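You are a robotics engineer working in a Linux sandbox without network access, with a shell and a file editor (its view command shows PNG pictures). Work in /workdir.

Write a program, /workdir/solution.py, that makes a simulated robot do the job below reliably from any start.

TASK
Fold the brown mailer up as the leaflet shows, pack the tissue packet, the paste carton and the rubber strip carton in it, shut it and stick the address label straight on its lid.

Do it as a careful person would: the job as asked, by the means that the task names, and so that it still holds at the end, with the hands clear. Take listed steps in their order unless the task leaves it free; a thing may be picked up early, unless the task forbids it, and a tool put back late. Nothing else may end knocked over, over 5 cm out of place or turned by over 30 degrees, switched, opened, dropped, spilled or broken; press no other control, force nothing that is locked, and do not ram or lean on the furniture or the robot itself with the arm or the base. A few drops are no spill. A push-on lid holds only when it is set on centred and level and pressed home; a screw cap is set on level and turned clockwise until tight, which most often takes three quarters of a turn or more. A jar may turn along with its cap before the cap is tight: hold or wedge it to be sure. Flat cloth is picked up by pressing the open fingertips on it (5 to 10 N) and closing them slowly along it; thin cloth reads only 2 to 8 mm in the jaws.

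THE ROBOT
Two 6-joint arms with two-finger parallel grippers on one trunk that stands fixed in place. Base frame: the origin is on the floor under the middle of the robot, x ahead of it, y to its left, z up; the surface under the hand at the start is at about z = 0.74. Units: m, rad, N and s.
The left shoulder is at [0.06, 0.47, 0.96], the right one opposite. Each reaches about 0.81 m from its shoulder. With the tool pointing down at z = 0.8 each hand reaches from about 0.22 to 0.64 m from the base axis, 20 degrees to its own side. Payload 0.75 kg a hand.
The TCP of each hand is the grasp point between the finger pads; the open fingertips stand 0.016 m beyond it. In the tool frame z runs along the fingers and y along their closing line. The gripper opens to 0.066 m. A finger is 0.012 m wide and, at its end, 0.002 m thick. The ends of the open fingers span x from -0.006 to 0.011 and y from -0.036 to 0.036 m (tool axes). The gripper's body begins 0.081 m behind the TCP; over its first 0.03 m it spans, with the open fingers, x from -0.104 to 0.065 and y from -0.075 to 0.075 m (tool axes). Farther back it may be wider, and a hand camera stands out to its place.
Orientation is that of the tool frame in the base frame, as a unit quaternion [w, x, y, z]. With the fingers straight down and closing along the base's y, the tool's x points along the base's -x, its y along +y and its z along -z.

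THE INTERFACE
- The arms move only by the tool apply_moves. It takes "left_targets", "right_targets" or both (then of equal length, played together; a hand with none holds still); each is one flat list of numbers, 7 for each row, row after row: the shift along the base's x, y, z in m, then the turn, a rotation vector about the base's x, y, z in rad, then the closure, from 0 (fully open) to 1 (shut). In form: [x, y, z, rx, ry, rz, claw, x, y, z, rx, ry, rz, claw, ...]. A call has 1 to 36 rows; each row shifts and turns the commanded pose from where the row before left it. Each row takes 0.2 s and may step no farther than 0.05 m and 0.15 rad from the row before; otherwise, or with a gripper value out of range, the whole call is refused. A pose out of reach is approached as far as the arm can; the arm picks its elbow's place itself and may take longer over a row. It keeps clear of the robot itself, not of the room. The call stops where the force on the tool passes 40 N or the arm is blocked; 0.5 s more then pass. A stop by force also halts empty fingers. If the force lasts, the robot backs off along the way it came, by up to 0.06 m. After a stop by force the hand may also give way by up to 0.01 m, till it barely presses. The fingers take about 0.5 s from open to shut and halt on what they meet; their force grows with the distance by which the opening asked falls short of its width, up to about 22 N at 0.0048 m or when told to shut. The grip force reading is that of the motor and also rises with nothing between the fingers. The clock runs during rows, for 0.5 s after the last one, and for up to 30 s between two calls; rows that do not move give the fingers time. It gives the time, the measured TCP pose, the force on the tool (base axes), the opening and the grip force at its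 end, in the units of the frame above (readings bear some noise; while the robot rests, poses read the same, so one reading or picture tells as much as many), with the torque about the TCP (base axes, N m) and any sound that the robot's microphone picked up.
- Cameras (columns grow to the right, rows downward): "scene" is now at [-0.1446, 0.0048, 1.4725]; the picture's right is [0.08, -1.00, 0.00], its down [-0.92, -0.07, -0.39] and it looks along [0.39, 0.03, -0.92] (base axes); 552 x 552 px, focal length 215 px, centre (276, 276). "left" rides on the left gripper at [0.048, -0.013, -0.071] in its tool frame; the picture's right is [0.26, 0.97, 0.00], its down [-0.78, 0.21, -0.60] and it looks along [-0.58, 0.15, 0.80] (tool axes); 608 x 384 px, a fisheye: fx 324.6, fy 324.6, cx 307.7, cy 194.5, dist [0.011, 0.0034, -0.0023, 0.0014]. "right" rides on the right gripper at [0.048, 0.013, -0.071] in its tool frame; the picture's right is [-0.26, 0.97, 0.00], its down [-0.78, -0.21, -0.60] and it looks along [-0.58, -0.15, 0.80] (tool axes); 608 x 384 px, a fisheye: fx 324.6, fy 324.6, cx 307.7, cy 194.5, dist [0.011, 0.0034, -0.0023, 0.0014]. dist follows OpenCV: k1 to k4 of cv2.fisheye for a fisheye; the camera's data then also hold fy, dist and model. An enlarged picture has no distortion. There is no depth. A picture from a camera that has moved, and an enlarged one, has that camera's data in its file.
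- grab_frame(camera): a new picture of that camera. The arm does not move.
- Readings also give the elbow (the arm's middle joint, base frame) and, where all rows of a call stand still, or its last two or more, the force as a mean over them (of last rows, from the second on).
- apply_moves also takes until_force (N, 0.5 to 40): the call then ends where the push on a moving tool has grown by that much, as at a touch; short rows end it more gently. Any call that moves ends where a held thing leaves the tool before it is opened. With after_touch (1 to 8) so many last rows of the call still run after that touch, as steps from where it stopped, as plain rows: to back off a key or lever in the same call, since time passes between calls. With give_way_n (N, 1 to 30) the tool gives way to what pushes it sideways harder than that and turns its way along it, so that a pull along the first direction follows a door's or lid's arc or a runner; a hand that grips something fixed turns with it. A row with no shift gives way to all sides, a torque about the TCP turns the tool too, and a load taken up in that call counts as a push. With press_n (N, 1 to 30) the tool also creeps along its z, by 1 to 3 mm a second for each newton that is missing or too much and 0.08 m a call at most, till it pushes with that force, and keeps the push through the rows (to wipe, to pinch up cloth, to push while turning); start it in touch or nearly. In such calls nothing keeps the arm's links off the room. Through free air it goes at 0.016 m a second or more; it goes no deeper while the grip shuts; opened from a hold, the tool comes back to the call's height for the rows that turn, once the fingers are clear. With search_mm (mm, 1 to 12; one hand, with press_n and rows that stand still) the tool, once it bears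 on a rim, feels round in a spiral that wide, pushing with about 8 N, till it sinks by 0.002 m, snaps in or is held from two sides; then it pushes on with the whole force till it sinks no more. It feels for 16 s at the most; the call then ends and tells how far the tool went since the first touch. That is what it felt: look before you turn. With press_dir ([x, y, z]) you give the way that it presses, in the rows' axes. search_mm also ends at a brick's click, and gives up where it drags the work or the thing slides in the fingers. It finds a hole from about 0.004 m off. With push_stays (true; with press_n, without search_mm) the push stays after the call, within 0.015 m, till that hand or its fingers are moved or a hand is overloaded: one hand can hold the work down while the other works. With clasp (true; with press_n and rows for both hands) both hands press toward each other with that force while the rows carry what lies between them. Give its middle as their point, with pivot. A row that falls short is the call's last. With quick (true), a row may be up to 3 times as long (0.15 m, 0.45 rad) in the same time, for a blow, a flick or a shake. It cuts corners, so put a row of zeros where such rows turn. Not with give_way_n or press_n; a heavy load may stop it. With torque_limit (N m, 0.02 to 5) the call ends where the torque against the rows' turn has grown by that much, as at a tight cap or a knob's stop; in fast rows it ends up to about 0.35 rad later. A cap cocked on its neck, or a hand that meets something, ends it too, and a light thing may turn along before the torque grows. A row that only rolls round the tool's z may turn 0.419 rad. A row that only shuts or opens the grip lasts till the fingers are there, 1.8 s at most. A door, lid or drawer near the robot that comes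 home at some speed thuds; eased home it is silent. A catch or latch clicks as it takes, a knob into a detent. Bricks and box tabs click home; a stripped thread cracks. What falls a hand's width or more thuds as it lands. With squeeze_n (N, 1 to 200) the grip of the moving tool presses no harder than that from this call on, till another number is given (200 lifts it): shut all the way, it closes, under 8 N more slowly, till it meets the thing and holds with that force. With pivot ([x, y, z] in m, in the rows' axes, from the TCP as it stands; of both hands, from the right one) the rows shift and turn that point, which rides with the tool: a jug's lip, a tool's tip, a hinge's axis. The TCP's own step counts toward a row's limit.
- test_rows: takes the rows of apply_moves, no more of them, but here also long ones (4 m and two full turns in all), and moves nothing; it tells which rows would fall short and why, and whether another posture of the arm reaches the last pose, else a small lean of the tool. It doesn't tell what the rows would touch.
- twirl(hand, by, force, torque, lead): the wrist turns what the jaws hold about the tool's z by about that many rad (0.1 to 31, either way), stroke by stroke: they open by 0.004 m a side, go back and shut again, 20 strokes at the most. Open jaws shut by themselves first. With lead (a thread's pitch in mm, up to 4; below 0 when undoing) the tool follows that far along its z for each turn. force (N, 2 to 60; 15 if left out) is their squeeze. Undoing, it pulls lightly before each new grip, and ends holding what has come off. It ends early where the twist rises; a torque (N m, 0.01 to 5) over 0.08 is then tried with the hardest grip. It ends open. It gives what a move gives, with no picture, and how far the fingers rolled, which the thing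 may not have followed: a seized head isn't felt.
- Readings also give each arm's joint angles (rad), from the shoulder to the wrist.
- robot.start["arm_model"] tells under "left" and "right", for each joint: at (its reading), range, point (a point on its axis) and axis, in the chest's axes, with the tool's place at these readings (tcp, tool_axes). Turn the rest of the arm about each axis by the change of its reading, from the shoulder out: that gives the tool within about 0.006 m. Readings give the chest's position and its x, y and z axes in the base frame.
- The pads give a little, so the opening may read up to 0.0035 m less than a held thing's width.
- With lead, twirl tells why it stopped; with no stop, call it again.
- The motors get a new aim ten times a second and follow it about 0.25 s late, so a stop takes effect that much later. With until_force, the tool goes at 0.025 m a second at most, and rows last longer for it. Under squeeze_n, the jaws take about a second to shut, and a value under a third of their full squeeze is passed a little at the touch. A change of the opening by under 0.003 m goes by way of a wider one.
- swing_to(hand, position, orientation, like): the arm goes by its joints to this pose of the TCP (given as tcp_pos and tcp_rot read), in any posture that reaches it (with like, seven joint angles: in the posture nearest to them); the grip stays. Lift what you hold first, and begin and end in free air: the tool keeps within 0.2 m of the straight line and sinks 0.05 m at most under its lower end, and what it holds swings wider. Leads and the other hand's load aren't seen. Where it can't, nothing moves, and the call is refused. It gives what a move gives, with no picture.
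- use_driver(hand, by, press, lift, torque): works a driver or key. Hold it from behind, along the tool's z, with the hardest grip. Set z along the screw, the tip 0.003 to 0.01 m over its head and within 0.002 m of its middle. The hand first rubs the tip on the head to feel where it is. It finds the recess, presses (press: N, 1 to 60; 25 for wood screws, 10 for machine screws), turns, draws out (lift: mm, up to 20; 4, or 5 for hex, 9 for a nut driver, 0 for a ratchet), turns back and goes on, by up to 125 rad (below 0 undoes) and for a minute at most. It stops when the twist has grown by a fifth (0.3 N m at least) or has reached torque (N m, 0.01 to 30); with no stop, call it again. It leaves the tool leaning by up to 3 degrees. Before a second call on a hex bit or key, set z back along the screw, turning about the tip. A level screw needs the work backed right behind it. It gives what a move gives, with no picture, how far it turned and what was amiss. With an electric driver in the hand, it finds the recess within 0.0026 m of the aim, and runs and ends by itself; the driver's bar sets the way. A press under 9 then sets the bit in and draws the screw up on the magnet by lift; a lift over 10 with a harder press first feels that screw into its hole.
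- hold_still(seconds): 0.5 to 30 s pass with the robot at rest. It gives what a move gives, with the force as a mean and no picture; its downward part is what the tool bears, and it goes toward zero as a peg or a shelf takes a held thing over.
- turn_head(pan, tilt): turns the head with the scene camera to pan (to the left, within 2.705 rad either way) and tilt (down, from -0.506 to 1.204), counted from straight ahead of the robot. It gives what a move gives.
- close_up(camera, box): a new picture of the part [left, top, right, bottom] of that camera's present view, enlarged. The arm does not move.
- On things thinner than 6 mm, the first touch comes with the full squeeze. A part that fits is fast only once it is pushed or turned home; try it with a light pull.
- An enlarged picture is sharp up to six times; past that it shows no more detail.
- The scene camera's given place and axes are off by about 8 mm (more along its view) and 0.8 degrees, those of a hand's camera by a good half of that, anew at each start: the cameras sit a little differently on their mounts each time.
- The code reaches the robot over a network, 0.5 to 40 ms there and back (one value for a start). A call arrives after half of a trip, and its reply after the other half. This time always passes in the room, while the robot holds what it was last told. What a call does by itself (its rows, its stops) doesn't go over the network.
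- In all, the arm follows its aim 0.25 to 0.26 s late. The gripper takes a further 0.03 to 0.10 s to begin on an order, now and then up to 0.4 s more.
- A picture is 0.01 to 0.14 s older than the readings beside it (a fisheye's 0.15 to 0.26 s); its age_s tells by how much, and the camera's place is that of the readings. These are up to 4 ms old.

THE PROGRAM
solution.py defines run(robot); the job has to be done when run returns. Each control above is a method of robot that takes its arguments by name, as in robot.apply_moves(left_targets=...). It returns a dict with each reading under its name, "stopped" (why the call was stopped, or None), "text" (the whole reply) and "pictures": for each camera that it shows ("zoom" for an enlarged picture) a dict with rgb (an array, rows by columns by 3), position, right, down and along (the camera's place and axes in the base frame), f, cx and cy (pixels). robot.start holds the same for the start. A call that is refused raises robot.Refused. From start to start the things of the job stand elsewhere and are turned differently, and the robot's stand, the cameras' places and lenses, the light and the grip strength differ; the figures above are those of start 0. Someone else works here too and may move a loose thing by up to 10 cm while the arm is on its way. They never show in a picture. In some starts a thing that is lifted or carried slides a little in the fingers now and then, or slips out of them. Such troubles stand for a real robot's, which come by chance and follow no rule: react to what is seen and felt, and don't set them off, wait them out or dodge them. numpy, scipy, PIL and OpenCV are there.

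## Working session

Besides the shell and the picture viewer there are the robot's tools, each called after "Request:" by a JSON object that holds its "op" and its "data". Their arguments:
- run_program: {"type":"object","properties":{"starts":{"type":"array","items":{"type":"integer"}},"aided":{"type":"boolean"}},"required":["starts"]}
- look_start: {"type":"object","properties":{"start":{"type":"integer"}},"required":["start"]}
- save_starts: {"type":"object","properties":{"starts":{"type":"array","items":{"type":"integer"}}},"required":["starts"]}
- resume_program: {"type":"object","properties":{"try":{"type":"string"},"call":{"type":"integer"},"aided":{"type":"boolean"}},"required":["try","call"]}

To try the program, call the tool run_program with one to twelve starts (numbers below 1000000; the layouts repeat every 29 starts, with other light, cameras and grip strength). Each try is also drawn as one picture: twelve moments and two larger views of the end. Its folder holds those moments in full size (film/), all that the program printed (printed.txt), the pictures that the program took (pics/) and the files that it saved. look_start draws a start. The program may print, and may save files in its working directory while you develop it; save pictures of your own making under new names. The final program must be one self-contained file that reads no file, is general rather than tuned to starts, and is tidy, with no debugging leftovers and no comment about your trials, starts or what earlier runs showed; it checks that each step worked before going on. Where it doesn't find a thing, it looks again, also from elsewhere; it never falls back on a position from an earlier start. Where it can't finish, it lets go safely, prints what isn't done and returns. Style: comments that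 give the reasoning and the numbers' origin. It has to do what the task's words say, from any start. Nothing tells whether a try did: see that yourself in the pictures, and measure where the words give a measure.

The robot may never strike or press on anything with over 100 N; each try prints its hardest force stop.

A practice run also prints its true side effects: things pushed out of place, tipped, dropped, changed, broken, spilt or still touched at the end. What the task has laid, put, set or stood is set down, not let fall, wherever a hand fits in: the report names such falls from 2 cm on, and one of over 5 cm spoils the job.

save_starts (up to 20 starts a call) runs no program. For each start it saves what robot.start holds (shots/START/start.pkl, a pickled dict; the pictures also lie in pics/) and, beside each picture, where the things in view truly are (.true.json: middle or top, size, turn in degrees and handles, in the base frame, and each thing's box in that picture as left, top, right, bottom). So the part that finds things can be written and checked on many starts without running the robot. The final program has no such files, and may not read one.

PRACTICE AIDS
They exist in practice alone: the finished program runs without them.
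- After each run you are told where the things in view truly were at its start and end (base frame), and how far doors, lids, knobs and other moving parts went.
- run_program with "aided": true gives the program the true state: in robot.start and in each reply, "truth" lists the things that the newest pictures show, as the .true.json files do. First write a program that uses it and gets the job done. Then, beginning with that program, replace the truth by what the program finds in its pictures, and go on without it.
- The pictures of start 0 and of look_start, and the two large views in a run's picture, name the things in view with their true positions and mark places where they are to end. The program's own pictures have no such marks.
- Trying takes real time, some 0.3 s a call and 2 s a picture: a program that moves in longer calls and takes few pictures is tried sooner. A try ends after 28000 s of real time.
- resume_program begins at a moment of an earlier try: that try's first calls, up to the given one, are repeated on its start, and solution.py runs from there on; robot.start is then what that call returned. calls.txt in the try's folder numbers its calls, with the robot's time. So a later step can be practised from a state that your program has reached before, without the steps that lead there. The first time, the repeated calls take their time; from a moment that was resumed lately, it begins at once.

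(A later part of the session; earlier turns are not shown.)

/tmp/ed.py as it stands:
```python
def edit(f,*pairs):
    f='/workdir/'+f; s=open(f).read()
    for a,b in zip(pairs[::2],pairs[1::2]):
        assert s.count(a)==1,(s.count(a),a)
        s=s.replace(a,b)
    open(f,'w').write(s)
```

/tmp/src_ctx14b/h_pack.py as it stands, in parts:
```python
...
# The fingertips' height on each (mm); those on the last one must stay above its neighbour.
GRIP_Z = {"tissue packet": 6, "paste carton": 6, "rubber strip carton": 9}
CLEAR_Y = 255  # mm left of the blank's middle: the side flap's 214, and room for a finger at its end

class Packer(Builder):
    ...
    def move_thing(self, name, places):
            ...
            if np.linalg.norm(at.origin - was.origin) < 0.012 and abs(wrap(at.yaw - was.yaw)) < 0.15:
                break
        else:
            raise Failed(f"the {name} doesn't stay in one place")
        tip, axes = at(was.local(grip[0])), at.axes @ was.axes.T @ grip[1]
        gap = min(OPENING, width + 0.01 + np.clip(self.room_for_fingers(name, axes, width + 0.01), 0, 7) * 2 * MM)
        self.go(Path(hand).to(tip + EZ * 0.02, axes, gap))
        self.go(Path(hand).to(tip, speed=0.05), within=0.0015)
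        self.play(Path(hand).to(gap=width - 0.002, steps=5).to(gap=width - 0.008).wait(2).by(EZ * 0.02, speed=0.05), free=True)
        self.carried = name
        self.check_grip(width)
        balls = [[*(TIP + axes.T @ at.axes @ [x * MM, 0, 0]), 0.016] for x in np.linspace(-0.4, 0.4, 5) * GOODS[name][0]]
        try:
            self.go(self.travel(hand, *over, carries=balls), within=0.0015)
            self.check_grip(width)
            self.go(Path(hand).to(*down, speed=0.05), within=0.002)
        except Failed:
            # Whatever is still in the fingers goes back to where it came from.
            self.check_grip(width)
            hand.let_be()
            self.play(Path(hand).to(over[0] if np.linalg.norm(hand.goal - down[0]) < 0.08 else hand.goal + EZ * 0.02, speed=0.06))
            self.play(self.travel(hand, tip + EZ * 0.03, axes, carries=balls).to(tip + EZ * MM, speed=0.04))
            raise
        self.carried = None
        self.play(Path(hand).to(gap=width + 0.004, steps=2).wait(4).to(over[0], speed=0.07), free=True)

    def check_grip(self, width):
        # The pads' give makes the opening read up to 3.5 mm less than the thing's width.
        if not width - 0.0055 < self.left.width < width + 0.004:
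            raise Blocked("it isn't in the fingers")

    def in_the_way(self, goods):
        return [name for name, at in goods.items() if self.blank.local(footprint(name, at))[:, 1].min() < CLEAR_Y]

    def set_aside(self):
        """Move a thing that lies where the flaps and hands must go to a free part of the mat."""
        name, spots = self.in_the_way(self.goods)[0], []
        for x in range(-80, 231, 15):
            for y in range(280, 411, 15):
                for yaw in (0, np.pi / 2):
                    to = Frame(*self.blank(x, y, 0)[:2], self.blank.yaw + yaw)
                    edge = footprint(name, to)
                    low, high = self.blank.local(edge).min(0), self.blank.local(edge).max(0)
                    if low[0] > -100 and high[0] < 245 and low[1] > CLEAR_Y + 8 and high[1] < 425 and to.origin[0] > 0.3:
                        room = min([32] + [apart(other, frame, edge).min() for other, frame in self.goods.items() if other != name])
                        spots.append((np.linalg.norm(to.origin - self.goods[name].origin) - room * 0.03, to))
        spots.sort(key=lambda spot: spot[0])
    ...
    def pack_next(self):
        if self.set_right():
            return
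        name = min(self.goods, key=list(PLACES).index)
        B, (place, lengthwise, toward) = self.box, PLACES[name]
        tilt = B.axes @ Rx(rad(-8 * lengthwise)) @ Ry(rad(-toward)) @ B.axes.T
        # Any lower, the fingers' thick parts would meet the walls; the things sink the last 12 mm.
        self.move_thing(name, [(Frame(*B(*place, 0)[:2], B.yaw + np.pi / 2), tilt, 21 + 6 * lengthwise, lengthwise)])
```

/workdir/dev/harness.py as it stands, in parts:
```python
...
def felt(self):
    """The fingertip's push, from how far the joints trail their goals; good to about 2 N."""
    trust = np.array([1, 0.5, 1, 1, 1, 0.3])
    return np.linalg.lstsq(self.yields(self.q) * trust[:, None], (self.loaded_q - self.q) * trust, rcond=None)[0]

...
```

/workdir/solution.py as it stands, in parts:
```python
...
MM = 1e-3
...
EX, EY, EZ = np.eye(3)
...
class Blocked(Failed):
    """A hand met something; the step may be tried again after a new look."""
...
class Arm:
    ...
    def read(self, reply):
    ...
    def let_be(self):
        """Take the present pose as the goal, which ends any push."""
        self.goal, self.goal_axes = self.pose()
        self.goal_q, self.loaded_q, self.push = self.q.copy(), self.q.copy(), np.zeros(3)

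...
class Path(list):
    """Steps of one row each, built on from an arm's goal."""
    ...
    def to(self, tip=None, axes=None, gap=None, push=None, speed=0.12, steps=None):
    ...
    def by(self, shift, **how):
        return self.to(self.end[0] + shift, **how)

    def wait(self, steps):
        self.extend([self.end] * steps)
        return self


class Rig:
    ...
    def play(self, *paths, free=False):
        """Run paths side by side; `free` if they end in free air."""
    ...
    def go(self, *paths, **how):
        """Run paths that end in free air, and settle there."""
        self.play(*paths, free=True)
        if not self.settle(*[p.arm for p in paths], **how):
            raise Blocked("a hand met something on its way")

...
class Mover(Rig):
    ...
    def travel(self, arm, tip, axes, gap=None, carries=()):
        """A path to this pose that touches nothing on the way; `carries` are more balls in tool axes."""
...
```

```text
truly, parts that move: brown mailer left inner wall turns from 90 (shut) to 0 (open) degrees: -0 at the start, -0 to 119.1 on the way, 98.2 at the end; brown mailer back wall turns from 90 (shut) to 0 (open) degrees: -0 at the start, -0 to 145.9 on the way, 91.3 at the end; brown mailer left wall top turns from 90 (shut) to 0 (open) degrees: -0 at the start, -0 to 82.5 on the way, 81 at the end; brown mailer front wall turns from 90 (shut) to 0 (open) degrees: 0 at the start, 0 to 145.5 on the way, 85.8 at the end; brown mailer right outer wall turns from 90 (shut) to 0 (open) degrees: 0 at the start, 0 to 90.5 on the way, 89.5 at the end; brown mailer right back ear turns from 90 (shut) to 0 (open) degrees: 0 at the start, -22.4 to 161.8 on the way, 89.4 at the end; brown mailer right front ear turns from 90 (shut) to 0 (open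) degrees: -0 at the start, -12 to 154.4 on the way, 89.5 at the end; brown mailer right wall top turns from 90 (shut) to 0 (open) degrees: -0 at the start, -0 to 90.3 on the way, 87.9 at the end
The mailer is folded, packed, shut and labelled.

start 98: the program ran to its end; ended at 1383 s after 479 calls; force stops 0; side effects: none; picture: runs/098_start98/film.png
truly, at the start (base frame, m): brown mailer middle [0.383, 0.026, 0.75], turned -89.0 degrees; tissue packet middle [0.542, 0.45, 0.757], turned -112.0 degrees; brown mailer inside top [0.387, 0.026, 0.752], turned -89.0 degrees; paste carton middle [0.579, 0.311, 0.758], turned -102.0 degrees; rubber strip carton middle [0.383, 0.425, 0.757], turned 90.0 degrees; address label middle [0.458, -0.293, 0.824], turned -89.0 degrees; brown mailer left inner wall middle [0.381, 0.212, 0.75], turned to -0.0 degrees (shut 90.0, open 0.0); brown mailer right front ear middle [0.309, -0.085, 0.75], turned to -0.0 degrees (shut 90.0, open 0.0); brown mailer front wall middle [0.307, 0.025, 0.75], turned to 0.0 degrees (shut 90.0, open 0.0); brown mailer right outer wall middle [0.384, -0.096, 0.75], turned to 0.0 degrees (shut 90.0, open 0.0); brown mailer left wall top middle [0.381, 0.181, 0.75], turned to -0.0 degrees (shut 90.0, open 0.0); brown mailer right wall top middle [0.384, -0.129, 0.75], turned to -0.0 degrees (shut 90.0, open 0.0); brown mailer right inner wall middle [0.385, -0.16, 0.75], turned to -0.0 degrees (shut 90.0, open 0.0); brown mailer left outer wall middle [0.382, 0.149, 0.75], turned to 0.0 degrees (shut 90.0, open 0.0); brown mailer right back ear middle [0.459, -0.084, 0.75], turned to 0.0 degrees (shut 90.0, open 0.0); brown mailer left front ear middle [0.307, 0.136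, 0.75], turned to -0.0 degrees (shut 90.0, open 0.0)
truly, at the end (base frame, m): brown mailer middle [0.381, 0.011, 0.75], turned -93.0 degrees; rubber strip carton middle [0.356, -0.031, 0.76], turned 87.0 degrees; address label middle [0.38, -0.01, 0.808], turned -94.0 degrees; bare wing panel middle [0.44, -0.595, 0.753], turned 90.0 degrees; label feeder middle [0.519, -0.293, 0.786], turned -89.0 degrees; bare tail panel middle [0.44, -0.67, 0.753], turned -90.0 degrees; brown mailer left wall top middle [0.385, 0.101, 0.809], turned to 80.9 degrees (shut 90.0, open 0.0); brown mailer left front ear middle [0.354, 0.102, 0.781], turned to 89.3 degrees (shut 90.0, open 0.0); brown mailer left outer wall middle [0.385, 0.104, 0.78], turned to 89.6 degrees (shut 90.0, open 0.0); brown mailer left inner wall middle [0.385, 0.097, 0.781], turned to 98.3 degrees (shut 90.0, open 0.0); brown mailer left lid wing middle [0.387, 0.091, 0.785], turned to 95.0 degrees (shut 90.0, open 0.0); brown mailer left back ear middle [0.412, 0.099, 0.778], turned to 89.4 degrees (shut 90.0, open 0.0); ring weight middle [0.57, -0.61, 0.75], turned -90.0 degrees; brown mailer right wall top middle [0.376, -0.079, 0.809], turned to 84.8 degrees (shut 90.0, open 0.0); bare wing panel middle [0.44, -0.75, 0.753], turned -90.0 degrees; brown mailer right front ear middle [0.345, -0.077, 0.781], turned to 89.6 degrees (shut 90.0, open 0.0)
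truly, parts that move: brown mailer left inner wall turns from 90 (shut) to 0 (open) degrees: -0 at the start, -0 to 101.1 on the way, 98.3 at the end; brown mailer right front ear turns from 90 (shut) to 0 (open) degrees: -0 at the start, -34.5 to 156.7 on the way, 89.6 at the end; brown mailer front wall turns from 90 (shut) to 0 (open) degrees: 0 at the start, 0 to 146.4 on the way, 81.2 at the end; brown mailer right outer wall turns from 90 (shut) to 0 (open) degrees: 0 at the start, -0.4 to 90.5 on the way, 89.5 at the end; brown mailer left wall top turns from 90 (shut) to 0 (open) degrees: -0 at the start, -0 to 80.9 on the way, 80.9 at the end; brown mailer right wall top turns from 90 (shut) to 0 (open) degrees: -0 at the start, -0 to 84.9 on the way, 84.8 at the end; brown mailer right inner wall turns from 90 (shut) to 0 (open) degrees: -0 at the start, -0 to 108.4 on the way, 94.4 at the end; brown mailer left outer wall turns from 90 (shut) to 0 (open) degrees: 0 at the start, -1.3 to 90.4 on the way, 89.6 at the end
packing the goods: the rubber strip carton isn't where it was
The mailer is folded, packed, shut and labelled.
```

```bash
cd /workdir; cp solution.py /workdir/dev/final_098.py; cp -r src /tmp/src_098; sed -n '290,446p' runs/098_start81/calls.txt | awk '{printf "%s:%s%s ", $1, substr($4,1,1), ($5!=""? "["substr($0,index($0,$5),60)"]":"")}'; echo; ls runs/098_start81/pics/*.png | sed 's/.*\///' | tail -75 | tr '\n' ' '; ls runs/098_start81/film
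```

```text
290:a 291:a 292:a 293:a 294:a 295:a 296:a 297:a 298:a 299:a 300:a 301:a 302:a 303:a 304:a 305:c 306:c 307:c 308:c 309:c 310:a 311:a 312:g 313:a 314:a 315:a 316:a 317:a 318:a 319:a 320:a 321:a 322:a 323:a 324:a 325:a 326:a 327:a 328:c 329:c 330:c 331:c 332:a 333:a 334:g 335:a 336:a 337:a 338:a 339:a 340:a 341:a 342:a 343:a 344:a 345:a 346:a 347:a 348:a 349:a 350:a 351:a 352:a 353:a 354:c 355:c 356:c 357:a 358:g 359:a 360:a 361:a 362:a 363:g 364:a 365:a 366:a 367:a 368:a 369:a 370:a 371:a 372:a 373:c 374:c 375:c 376:a 377:g 378:a 379:a 380:g 381:a 382:a 383:a 384:a 385:a 386:a 387:a 388:a 389:a 390:a 391:a 392:c 393:c 394:c 395:a 396:g 397:a 398:a 399:a 400:g 401:a 402:a 403:a 404:a 405:a 406:a 407:a 408:a 409:a 410:a 411:c 412:c 413:c 414:a 415:g 416:a 417:a 418:g 419:a 420:a 421:a 422:c 423:c 424:c 425:a 426:g 427:a 428:a 429:a 430:g 431:a 432:a 433:a 434:a 435:a 436:a 437:a 438:a 439:a 440:c 441:c 442:c 443:a 444:g 445:a 446:a 
045_zoom.png 046_zoom.png 047_zoom.png 048_zoom.png 050_zoom.png 051_zoom.png 052_zoom.png 057_left.png 079_zoom.png 080_zoom.png 081_zoom.png 082_zoom.png 084_zoom.png 087_left.png 104_zoom.png 105_zoom.png 106_zoom.png 107_zoom.png 108_zoom.png 136_zoom.png 164_zoom.png 192_zoom.png 203_zoom.png 214_zoom.png 227_zoom.png 235_zoom.png 247_zoom.png 253_zoom.png 264_zoom.png 279_zoom.png 294_zoom.png 299_zoom.png 307_zoom.png 321_zoom.png 336_zoom.png 354_zoom.png 355_zoom.png 356_zoom.png 357_zoom.png 358_zoom.png 361_left.png 378_zoom.png 379_zoom.png 380_zoom.png 381_zoom.png 384_left.png 405_zoom.png 406_zoom.png 407_zoom.png 409_left.png 415_left.png 425_zoom.png 426_zoom.png 427_zoom.png 429_left.png 432_left.png 445_zoom.png 446_zoom.png 447_zoom.png 449_left.png 453_left.png 464_zoom.png 465_zoom.png 466_zoom.png 468_left.png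 471_left.png 476_zoom.png 477_zoom.png 478_zoom.png 480_left.png 484_left.png 494_zoom.png 495_zoom.png 496_zoom.png 498_left.png 00_0s.png
01_35s.png
02_64s.png
03_108s.png
04_159s.png
05_235s.png
06_346s.png
07_498s.png
08_712s.png
09_848s.png
10_993s.png
11_1158s.png
```

View /workdir/runs/098_start81/film.png

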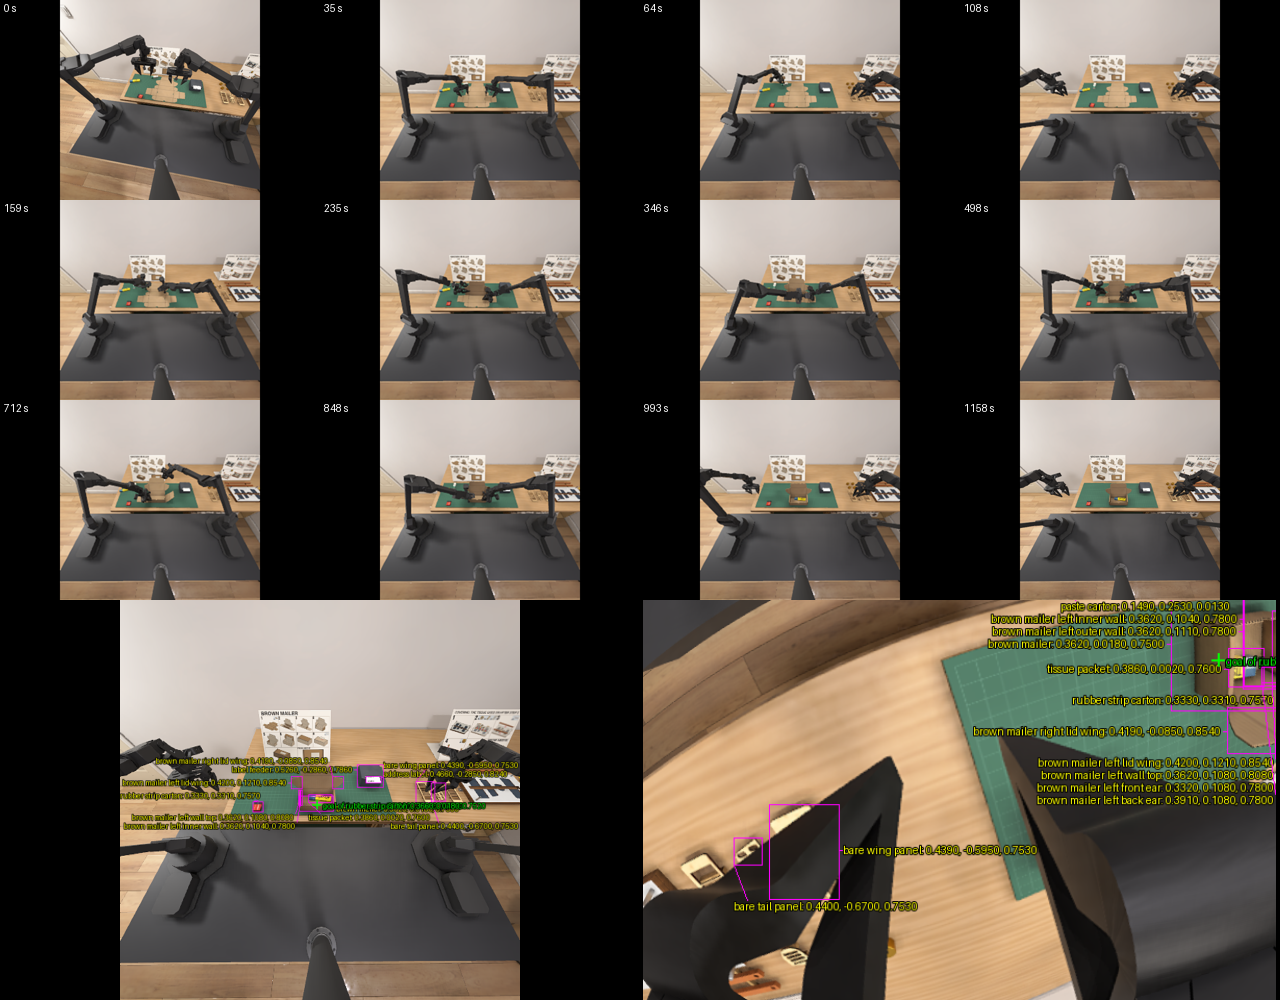

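```bash
cd /workdir/runs/098_start81; sed -n '310,352p' calls.txt | awk '{printf "%s:%s ", $1, $2}'; python - <<'E'
import cv2,numpy as np
def g(n):
    im=cv2.imread(f'pics/{n}.png'); h,w=im.shape[:2]; s=400/max(h,w); im=cv2.resize(im,None,fx=s,fy=s,interpolation=cv2.INTER_AREA)
    o=np.zeros((400,400,3),np.uint8); o[:im.shape[0],:im.shape[1]]=im; cv2.putText(o,n,(5,390),0,.7,(0,255,255),2); return o
N=['355_zoom','361_left','378_zoom','379_zoom','384_left','405_zoom','406_zoom','409_left','415_left']
cv2.imwrite('/tmp/m.png',np.vstack([np.hstack([g(n) for n in N[i:i+3]]) for i in (0,3,6)]))
E
```

```text
310:890.5 311:891.8 312:891.8 313:893.7 314:895.0 315:896.3 316:897.6 317:899.4 318:900.7 319:902.0 320:903.3 321:906.7 322:913.3 323:914.4 324:915.9 325:919.6 326:924.4 327:925.9 328:926.0 329:929.1 330:929.1 331:929.3 332:933.3 333:934.6 334:934.6 335:936.5 336:937.8 337:939.1 338:940.5 339:942.2 340:943.5 341:944.8 342:946.2 343:949.5 344:955.3 345:956.6 346:957.9 347:960.7 348:962.0 349:963.3 350:964.6 351:968.4 352:976.1 
```

View /tmp/m.png

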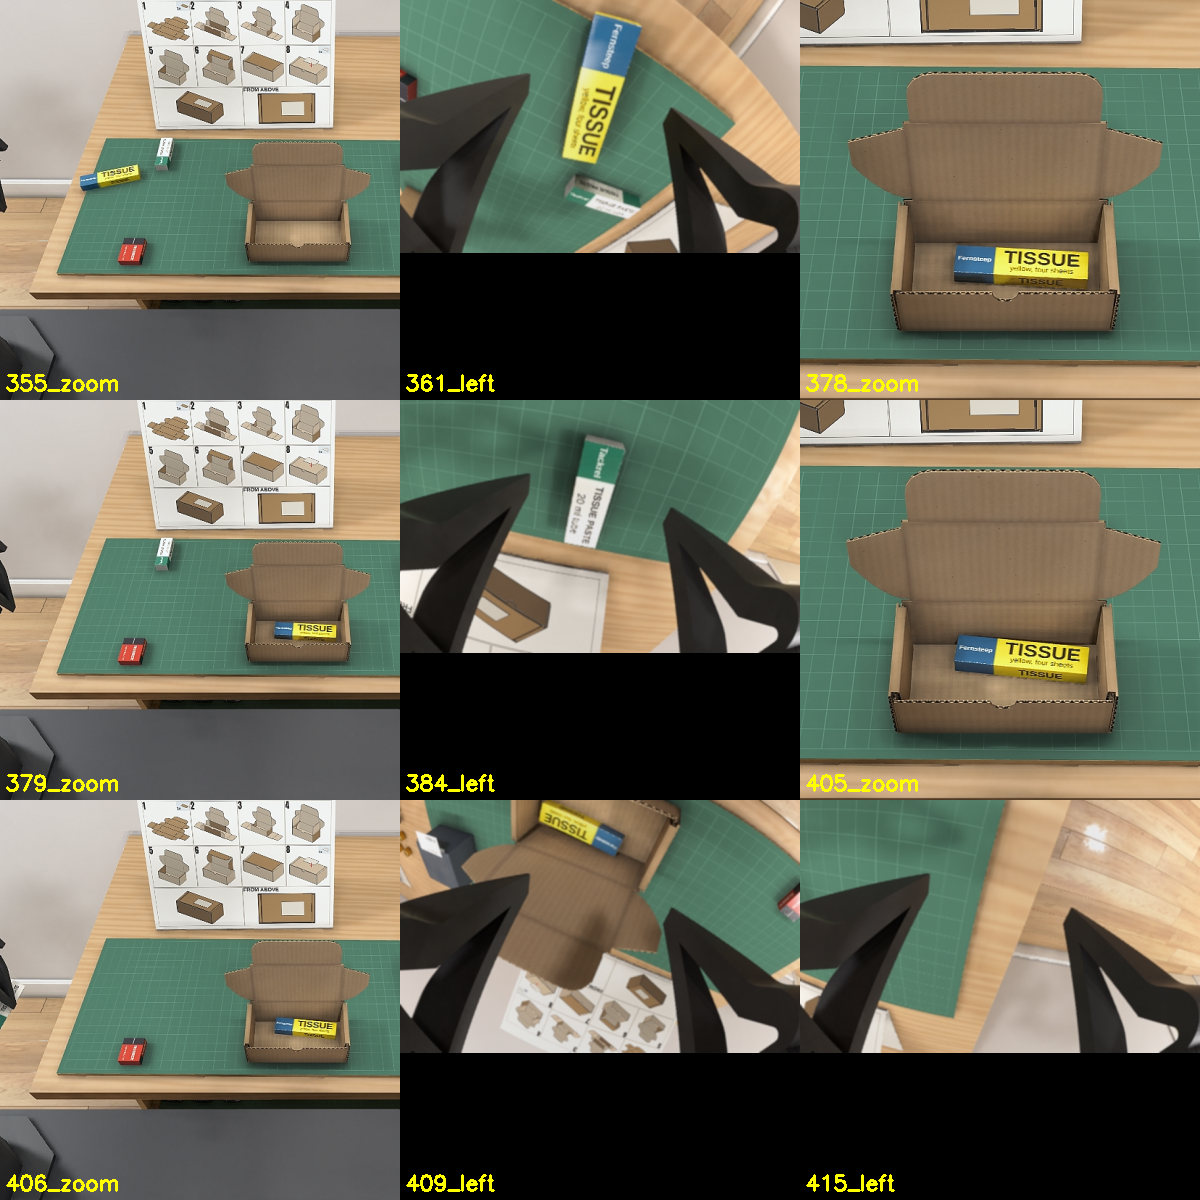

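```bash
cd /workdir; cat > /tmp/e18.py <<'E'
exec(open('/tmp/ed.py').read())
edit('src/h_pack.py',
'''GRIP_Z = {"tissue packet": 6, "paste carton": 6, "rubber strip carton": 9}
''','''GRIP_Z = {"tissue packet": 4.5, "paste carton": 4.5, "rubber strip carton": 9}
# The opening asked for in a grip: well under the goods' 16 mm, so that one that rolls in the jaws stays held and felt.
GRIP_GAP = 0.008
''',
'''.to(gap=width - 0.008).wait(2).by(EZ * 0.02, speed=0.05), free=True)
        self.carried = name
        self.check_grip(width)
''','''.to(gap=width - 0.008).to(gap=GRIP_GAP, steps=2)
                  .by(EZ * 0.02, speed=0.05), free=True)
        self.carried = name
''',
'''        try:
            self.go(self.travel(hand, *over, carries=balls), within=0.0015)
            self.check_grip(width)
            self.go(Path(hand).to(*down, speed=0.05), within=0.002)
        except Failed:
            # Whatever is still in the fingers goes back to where it came from.
            self.check_grip(width)
            hand.let_be()
            self.play(Path(hand).to(over[0] if np.linalg.norm(hand.goal - down[0]) < 0.08 else hand.goal + EZ * 0.02, speed=0.06))
            self.play(self.travel(hand, tip + EZ * 0.03, axes, carries=balls).to(tip + EZ * MM, speed=0.04))
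            raise
        self.carried = None
''','''        try:
            # The pads' give makes the opening read up to 3.5 mm less than the thing's width.
            if not width - 0.006 < hand.width < width + 0.004:
                raise Blocked(f"the {name} isn't square in the fingers")
            self.go(self.travel(hand, *over, carries=balls), within=0.0015)
            self.check_grip(name)
            self.go(Path(hand).to(*down, speed=0.05), within=0.002)
        except Failed:
            self.check_grip(name)
            hand.let_be()
            # Just short of its place it has come to rest on a neighbour, and may stay, for the mailer
            # is high enough for two. From anywhere else it goes back to where it came from.
            short = np.linalg.norm(hand.goal - down[0])
            if short > 0.018:
                self.play(Path(hand).to(over[0] if short < 0.06 else hand.goal + EZ * 0.01, speed=0.06))
                self.play(self.travel(hand, tip + EZ * 0.03, axes, carries=balls).to(tip + EZ * MM, speed=0.04))
                raise
        self.carried = None
''',
'''    def check_grip(self, width):
        # The pads' give makes the opening read up to 3.5 mm less than the thing's width.
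        if not width - 0.0055 < self.left.width < width + 0.004:
            raise Blocked("it isn't in the fingers")
''','''    def check_grip(self, name):
        if self.left.width < GRIP_GAP + 0.002:
            raise Blocked(f"the {name} isn't in the fingers")
''',
'the things sink the last 12 mm.','the things sink the last 13 mm.')
E
python /tmp/e18.py; ./build.sh; sed -n '/def move_thing/,/def in_the_way/p' solution.py | tail -36
```

```text
                break
        else:
            raise Failed(f"the {name} doesn't stay in one place")
        tip, axes = at(was.local(grip[0])), at.axes @ was.axes.T @ grip[1]
        gap = min(OPENING, width + 0.01 + np.clip(self.room_for_fingers(name, axes, width + 0.01), 0, 7) * 2 * MM)
        self.go(Path(hand).to(tip + EZ * 0.02, axes, gap))
        self.go(Path(hand).to(tip, speed=0.05), within=0.0015)
        self.play(Path(hand).to(gap=width - 0.002, steps=5).to(gap=width - 0.008).to(gap=GRIP_GAP, steps=2)
                  .by(EZ * 0.02, speed=0.05), free=True)
        self.carried = name
        balls = [[*(TIP + axes.T @ at.axes @ [x * MM, 0, 0]), 0.016] for x in np.linspace(-0.4, 0.4, 5) * GOODS[name][0]]
        try:
            # The pads' give makes the opening read up to 3.5 mm less than the thing's width.
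            if not width - 0.006 < hand.width < width + 0.004:
                raise Blocked(f"the {name} isn't square in the fingers")
            self.go(self.travel(hand, *over, carries=balls), within=0.0015)
            self.check_grip(name)
            self.go(Path(hand).to(*down, speed=0.05), within=0.002)
        except Failed:
            self.check_grip(name)
            hand.let_be()
            # Just short of its place it has come to rest on a neighbour, and may stay, for the mailer
            # is high enough for two. From anywhere else it goes back to where it came from.
            short = np.linalg.norm(hand.goal - down[0])
            if short > 0.018:
                self.play(Path(hand).to(over[0] if short < 0.06 else hand.goal + EZ * 0.01, speed=0.06))
                self.play(self.travel(hand, tip + EZ * 0.03, axes, carries=balls).to(tip + EZ * MM, speed=0.04))
                raise
        self.carried = None
        self.play(Path(hand).to(gap=width + 0.004, steps=2).wait(4).to(over[0], speed=0.07), free=True)

    def check_grip(self, name):
        if self.left.width < GRIP_GAP + 0.002:
            raise Blocked(f"the {name} isn't in the fingers")

    def in_the_way(self, goods):
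```

```bash
cd /workdir; ls -la solution.py; python -m py_compile solution.py && echo ok; diff solution.py dev/final_098.py | head -150
```

```text
-rw-r--r-- 1 agent agent 119266 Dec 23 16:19 solution.py
ok
1762,1764c1762
< GRIP_Z = {"tissue packet": 4.5, "paste carton": 4.5, "rubber strip carton": 9}
< # The opening asked for in a grip: well under the goods' 16 mm, so that one that rolls in the jaws stays held and felt.
< GRIP_GAP = 0.008
---
> GRIP_Z = {"tissue packet": 6, "paste carton": 6, "rubber strip carton": 9}
1819,1820c1817
<         self.play(Path(hand).to(gap=width - 0.002, steps=5).to(gap=width - 0.008).to(gap=GRIP_GAP, steps=2)
<                   .by(EZ * 0.02, speed=0.05), free=True)
---
>         self.play(Path(hand).to(gap=width - 0.002, steps=5).to(gap=width - 0.008).wait(2).by(EZ * 0.02, speed=0.05), free=True)
1821a1819
>         self.check_grip(width)
1824,1826d1821
<             # The pads' give makes the opening read up to 3.5 mm less than the thing's width.
<             if not width - 0.006 < hand.width < width + 0.004:
<                 raise Blocked(f"the {name} isn't square in the fingers")
1828c1823
<             self.check_grip(name)
---
>             self.check_grip(width)
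1831c1826,1827
<             self.check_grip(name)
---
>             # Whatever is still in the fingers goes back to where it came from.
>             self.check_grip(width)
1833,1839c1829,1831
<             # Just short of its place it has come to rest on a neighbour, and may stay, for the mailer
<             # is high enough for two. From anywhere else it goes back to where it came from.
<             short = np.linalg.norm(hand.goal - down[0])
<             if short > 0.018:
<                 self.play(Path(hand).to(over[0] if short < 0.06 else hand.goal + EZ * 0.01, speed=0.06))
<                 self.play(self.travel(hand, tip + EZ * 0.03, axes, carries=balls).to(tip + EZ * MM, speed=0.04))
<                 raise
---
>             self.play(Path(hand).to(over[0] if np.linalg.norm(hand.goal - down[0]) < 0.08 else hand.goal + EZ * 0.02, speed=0.06))
>             self.play(self.travel(hand, tip + EZ * 0.03, axes, carries=balls).to(tip + EZ * MM, speed=0.04))
>             raise
1843,1845c1835,1838
<     def check_grip(self, name):
<         if self.left.width < GRIP_GAP + 0.002:
<             raise Blocked(f"the {name} isn't in the fingers")
---
>     def check_grip(self, width):
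>         # The pads' give makes the opening read up to 3.5 mm less than the thing's width.
>         if not width - 0.0055 < self.left.width < width + 0.004:
>             raise Blocked("it isn't in the fingers")
1871c1864
<         # Any lower, the fingers' thick parts would meet the walls; the things sink the last 13 mm.
---
>         # Any lower, the fingers' thick parts would meet the walls; the things sink the last 12 mm.
```

Request:
{"op": "run_program", "data": {"starts": [81,110,60,63,64,65,66,75,76,85,86,100]}}

```text
start 81: the program ran to its end; ended at 1306 s after 466 calls; force stops 0; side effects: none; picture: runs/099_start81/film.png
truly, at the start (base frame, m): brown mailer middle [0.395, 0.035, 0.75], turned -90.0 degrees; tissue packet middle [0.52, 0.418, 0.757], turned -74.0 degrees; brown mailer inside top [0.399, 0.035, 0.752], turned -90.0 degrees; paste carton middle [0.621, 0.194, 0.758], turned -72.0 degrees; rubber strip carton middle [0.31, 0.295, 0.757], turned -99.0 degrees; address label middle [0.466, -0.286, 0.824], turned -90.0 degrees; brown mailer right front ear middle [0.32, -0.075, 0.75], turned to -0.0 degrees (shut 90.0, open 0.0); brown mailer front wall middle [0.319, 0.035, 0.75], turned to 0.0 degrees (shut 90.0, open 0.0); brown mailer right outer wall middle [0.394, -0.088, 0.75], turned to 0.0 degrees (shut 90.0, open 0.0); brown mailer right wall top middle [0.394, -0.12, 0.75], turned to -0.0 degrees (shut 90.0, open 0.0); brown mailer left front ear middle [0.321, 0.146, 0.75], turned to -0.0 degrees (shut 90.0, open 0.0); brown mailer right inner wall middle [0.394, -0.151, 0.75], turned to -0.0 degrees (shut 90.0, open 0.0); brown mailer left wall top middle [0.396, 0.19, 0.75], turned to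 -0.0 degrees (shut 90.0, open 0.0); brown mailer left outer wall middle [0.396, 0.157, 0.75], turned to 0.0 degrees (shut 90.0, open 0.0); brown mailer left inner wall middle [0.396, 0.221, 0.75], turned to -0.0 degrees (shut 90.0, open 0.0); brown mailer right back ear middle [0.469, -0.076, 0.75], turned to 0.0 degrees (shut 90.0, open 0.0)
truly, at the end (base frame, m): brown mailer middle [0.383, 0.016, 0.75], turned -90.0 degrees; rubber strip carton middle [0.366, -0.029, 0.76], turned -90.0 degrees; address label middle [0.385, -0.006, 0.809], turned -89.0 degrees; bare wing panel middle [0.439, -0.595, 0.753], turned 90.0 degrees; label feeder middle [0.527, -0.286, 0.786], turned -90.0 degrees; bare tail panel middle [0.44, -0.67, 0.753], turned -90.0 degrees; brown mailer left wall top middle [0.383, 0.106, 0.809], turned to 81.4 degrees (shut 90.0, open 0.0); brown mailer left front ear middle [0.355, 0.106, 0.779], turned to 89.4 degrees (shut 90.0, open 0.0); brown mailer left outer wall middle [0.383, 0.109, 0.78], turned to 89.6 degrees (shut 90.0, open 0.0); brown mailer left inner wall middle [0.383, 0.102, 0.781], turned to 97.9 degrees (shut 90.0, open 0.0); brown mailer left lid wing middle [0.385, 0.096, 0.785], turned to 94.4 degrees (shut 90.0, open 0.0); brown mailer right wall top middle [0.382, -0.074, 0.809], turned to 84.4 degrees (shut 90.0, open 0.0); brown mailer right front ear middle [0.353, -0.074, 0.779], turned to 89.4 degrees (shut 90.0, open 0.0); brown mailer right outer wall middle [0.382, -0.078, 0.78], turned to 89.5 degrees (shut 90.0, open 0.0); ring weight middle [0.57, -0.61, 0.75], turned -90.0 degrees; brown mailer right inner wall middle [0.382, -0.071, 0.781], turned to 94.8 degrees (shut 90.0, open 0.0)
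truly, parts that move: brown mailer right front ear turns from 90 (shut) to 0 (open) degrees: -0 at the start, -56.7 to 155.8 on the way, 89.4 at the end; brown mailer front wall turns from 90 (shut) to 0 (open) degrees: 0 at the start, 0 to 150.1 on the way, 86.3 at the end; brown mailer right outer wall turns from 90 (shut) to 0 (open) degrees: 0 at the start, 0 to 90.5 on the way, 89.5 at the end; brown mailer right wall top turns from 90 (shut) to 0 (open) degrees: -0 at the start, -0 to 84.4 on the way, 84.4 at the end; brown mailer left front ear turns from 90 (shut) to 0 (open) degrees: -0 at the start, -20.8 to 156.1 on the way, 89.4 at the end; brown mailer right inner wall turns from 90 (shut) to 0 (open) degrees: -0 at the start, -0 to 108.7 on the way, 94.8 at the end; brown mailer left wall top turns from 90 (shut) to 0 (open) degrees: -0 at the start, -0 to 81.4 on the way, 81.4 at the end; brown mailer left outer wall turns from 90 (shut) to 0 (open) degrees: 0 at the start, -3.8 to 90.5 on the way, 89.6 at the end
The mailer is folded, packed, shut and labelled.

start 110: the program ran to its end; ended at 1193 s after 410 calls; force stops 0; side effects: none; picture: runs/099_start110/film.png
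truly, at the start (base frame, m): brown mailer middle [0.395, 0.035, 0.75], turned -90.0 degrees; tissue packet middle [0.52, 0.418, 0.757], turned -74.0 degrees; brown mailer inside top [0.399, 0.035, 0.752], turned -90.0 degrees; paste carton middle [0.621, 0.195, 0.758], turned -72.0 degrees; rubber strip carton middle [0.31, 0.295, 0.757], turned -99.0 degrees; address label middle [0.466, -0.285, 0.824], turned -90.0 degrees; brown mailer right front ear middle [0.32, -0.075, 0.75], turned to -0.0 degrees (shut 90.0, open 0.0); brown mailer left inner wall middle [0.396, 0.221, 0.75], turned to -0.0 degrees (shut 90.0, open 0.0); brown mailer right outer wall middle [0.394, -0.087, 0.75], turned to 0.0 degrees (shut 90.0, open 0.0); brown mailer right wall top middle [0.394, -0.12, 0.75], turned to -0.0 degrees (shut 90.0, open 0.0); brown mailer left wall top middle [0.396, 0.19, 0.75], turned to -0.0 degrees (shut 90.0, open 0.0); brown mailer right inner wall middle [0.394, -0.151, 0.75], turned to -0.0 degrees (shut 90.0, open 0.0); brown mailer front wall middle [0.319, 0.036, 0.75], turned to 0.0 degrees (shut 90.0, open 0.0); brown mailer right back ear middle [0.47, -0.076, 0.75], turned to 0.0 degrees (shut 90.0, open 0.0); brown mailer left outer wall middle [0.396, 0.158, 0.75], turned to 0.0 degrees (shut 90.0, open 0.0); brown mailer left back ear middle [0.471, 0.145, 0.75], turned to 0.0 degrees (shut 90.0, open 0.0)
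truly, at the end (base frame, m): brown mailer middle [0.377, 0.012, 0.75], turned -92.0 degrees; rubber strip carton middle [0.363, -0.033, 0.76], turned -92.0 degrees; address label middle [0.38, -0.009, 0.809], turned -92.0 degrees; bare wing panel middle [0.44, -0.595, 0.753], turned 90.0 degrees; label feeder middle [0.526, -0.286, 0.786], turned -90.0 degrees; bare tail panel middle [0.44, -0.67, 0.753], turned -90.0 degrees; brown mailer left wall top middle [0.38, 0.102, 0.809], turned to 82.4 degrees (shut 90.0, open 0.0); brown mailer left front ear middle [0.352, 0.103, 0.779], turned to 89.4 degrees (shut 90.0, open 0.0); brown mailer left outer wall middle [0.381, 0.106, 0.78], turned to 89.6 degrees (shut 90.0, open 0.0); brown mailer right wall top middle [0.374, -0.078, 0.809], turned to 87.8 degrees (shut 90.0, open 0.0); brown mailer left inner wall middle [0.38, 0.099, 0.781], turned to 96.8 degrees (shut 90.0, open 0.0); brown mailer left lid wing middle [0.382, 0.093, 0.785], turned to 94.2 degrees (shut 90.0, open 0.0); brown mailer right outer wall middle [0.374, -0.081, 0.78], turned to 89.5 degrees (shut 90.0, open 0.0); ring weight middle [0.57, -0.61, 0.75], turned -90.0 degrees; brown mailer right inner wall middle [0.374, -0.074, 0.781], turned to 91.5 degrees (shut 90.0, open 0.0); brown mailer right lid wing middle [0.376, -0.068, 0.785], turned to 94.1 degrees (shut 90.0, open 0.0)
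truly, parts that move: brown mailer right front ear turns from 90 (shut) to 0 (open) degrees: -0 at the start, -55 to 157.3 on the way, 89.5 at the end; brown mailer left inner wall turns from 90 (shut) to 0 (open) degrees: -0 at the start, -0 to 107.8 on the way, 96.8 at the end; brown mailer right outer wall turns from 90 (shut) to 0 (open) degrees: 0 at the start, 0 to 90.5 on the way, 89.5 at the end; brown mailer right wall top turns from 90 (shut) to 0 (open) degrees: -0 at the start, -0 to 87.8 on the way, 87.8 at the end; brown mailer left wall top turns from 90 (shut) to 0 (open) degrees: -0 at the start, -0 to 83.1 on the way, 82.4 at the end; brown mailer right inner wall turns from 90 (shut) to 0 (open) degrees: -0 at the start, -0 to 118.1 on the way, 91.5 at the end; brown mailer front wall turns from 90 (shut) to 0 (open) degrees: 0 at the start, 0 to 149 on the way, 87.1 at the end; brown mailer right back ear turns from 90 (shut) to 0 (open) degrees: 0 at the start, -6.9 to 157.4 on the way, 89.4 at the end
The mailer is folded, packed, shut and labelled.

start 60: the program ran to its end; ended at 1129 s after 385 calls; force stops 0; side effects: none; picture: runs/099_start60/film.png
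truly, at the start (base frame, m): brown mailer middle [0.398, -0.025, 0.75], turned -90.0 degrees; tissue packet middle [0.637, 0.312, 0.757], turned 42.0 degrees; brown mailer inside top [0.402, -0.025, 0.752], turned -90.0 degrees; paste carton middle [0.532, 0.34, 0.758], turned 124.0 degrees; rubber strip carton middle [0.403, 0.332, 0.757], turned -1.0 degrees; address label middle [0.47, -0.345, 0.824], turned -90.0 degrees; brown mailer front wall middle [0.322, -0.025, 0.75], turned to 0.0 degrees (shut 90.0, open 0.0); brown mailer right front ear middle [0.323, -0.135, 0.75], turned to -0.0 degrees (shut 90.0, open 0.0); brown mailer right outer wall middle [0.398, -0.148, 0.75], turned to 0.0 degrees (shut 90.0, open 0.0); brown mailer left front ear middle [0.323, 0.085, 0.75], turned to -0.0 degrees (shut 90.0, open 0.0); brown mailer right wall top middle [0.398, -0.18, 0.75], turned to -0.0 degrees (shut 90.0, open 0.0); brown mailer left outer wall middle [0.398, 0.098, 0.75], turned to 0.0 degrees (shut 90.0, open 0.0); brown mailer right inner wall middle [0.398, -0.211, 0.75], turned to -0.0 degrees (shut 90.0, open 0.0); brown mailer left inner wall middle [0.398, 0.161, 0.75], turned to -0.0 degrees (shut 90.0, open 0.0); brown mailer back wall middle [0.475, -0.025, 0.75], turned to -0.0 degrees (shut 90.0, open 0.0); packing board middle [0.47, -0.025, 0.744], turned -90.0 degrees
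truly, at the end (base frame, m): brown mailer middle [0.372, 0.017, 0.75], turned -88.0 degrees; rubber strip carton middle [0.358, -0.029, 0.76], turned 91.0 degrees; address label middle [0.373, -0.005, 0.809], turned -88.0 degrees; label feeder middle [0.531, -0.345, 0.786], turned -90.0 degrees; bare wing panel middle [0.439, -0.645, 0.753], turned 90.0 degrees; brown mailer left wall top middle [0.369, 0.108, 0.809], turned to 81.9 degrees (shut 90.0, open 0.0); brown mailer left front ear middle [0.341, 0.107, 0.779], turned to 89.4 degrees (shut 90.0, open 0.0); brown mailer left outer wall middle [0.369, 0.111, 0.78], turned to 89.6 degrees (shut 90.0, open 0.0); brown mailer left inner wall middle [0.369, 0.104, 0.781], turned to 97.3 degrees (shut 90.0, open 0.0); bare tail panel middle [0.44, -0.72, 0.753], turned -90.0 degrees; brown mailer left lid wing middle [0.371, 0.098, 0.785], turned to 94.3 degrees (shut 90.0, open 0.0); brown mailer right wall top middle [0.374, -0.073, 0.809], turned to 86.4 degrees (shut 90.0, open 0.0); brown mailer right front ear middle [0.346, -0.074, 0.779], turned to 89.4 degrees (shut 90.0, open 0.0); brown mailer right outer wall middle [0.374, -0.076, 0.78], turned to 89.5 degrees (shut 90.0, open 0.0); brown mailer right inner wall middle [0.374, -0.069, 0.781], turned to 92.9 degrees (shut 90.0, open 0.0); brown mailer right lid wing middle [0.376, -0.063, 0.785], turned to 94.3 degrees (shut 90.0, open 0.0)
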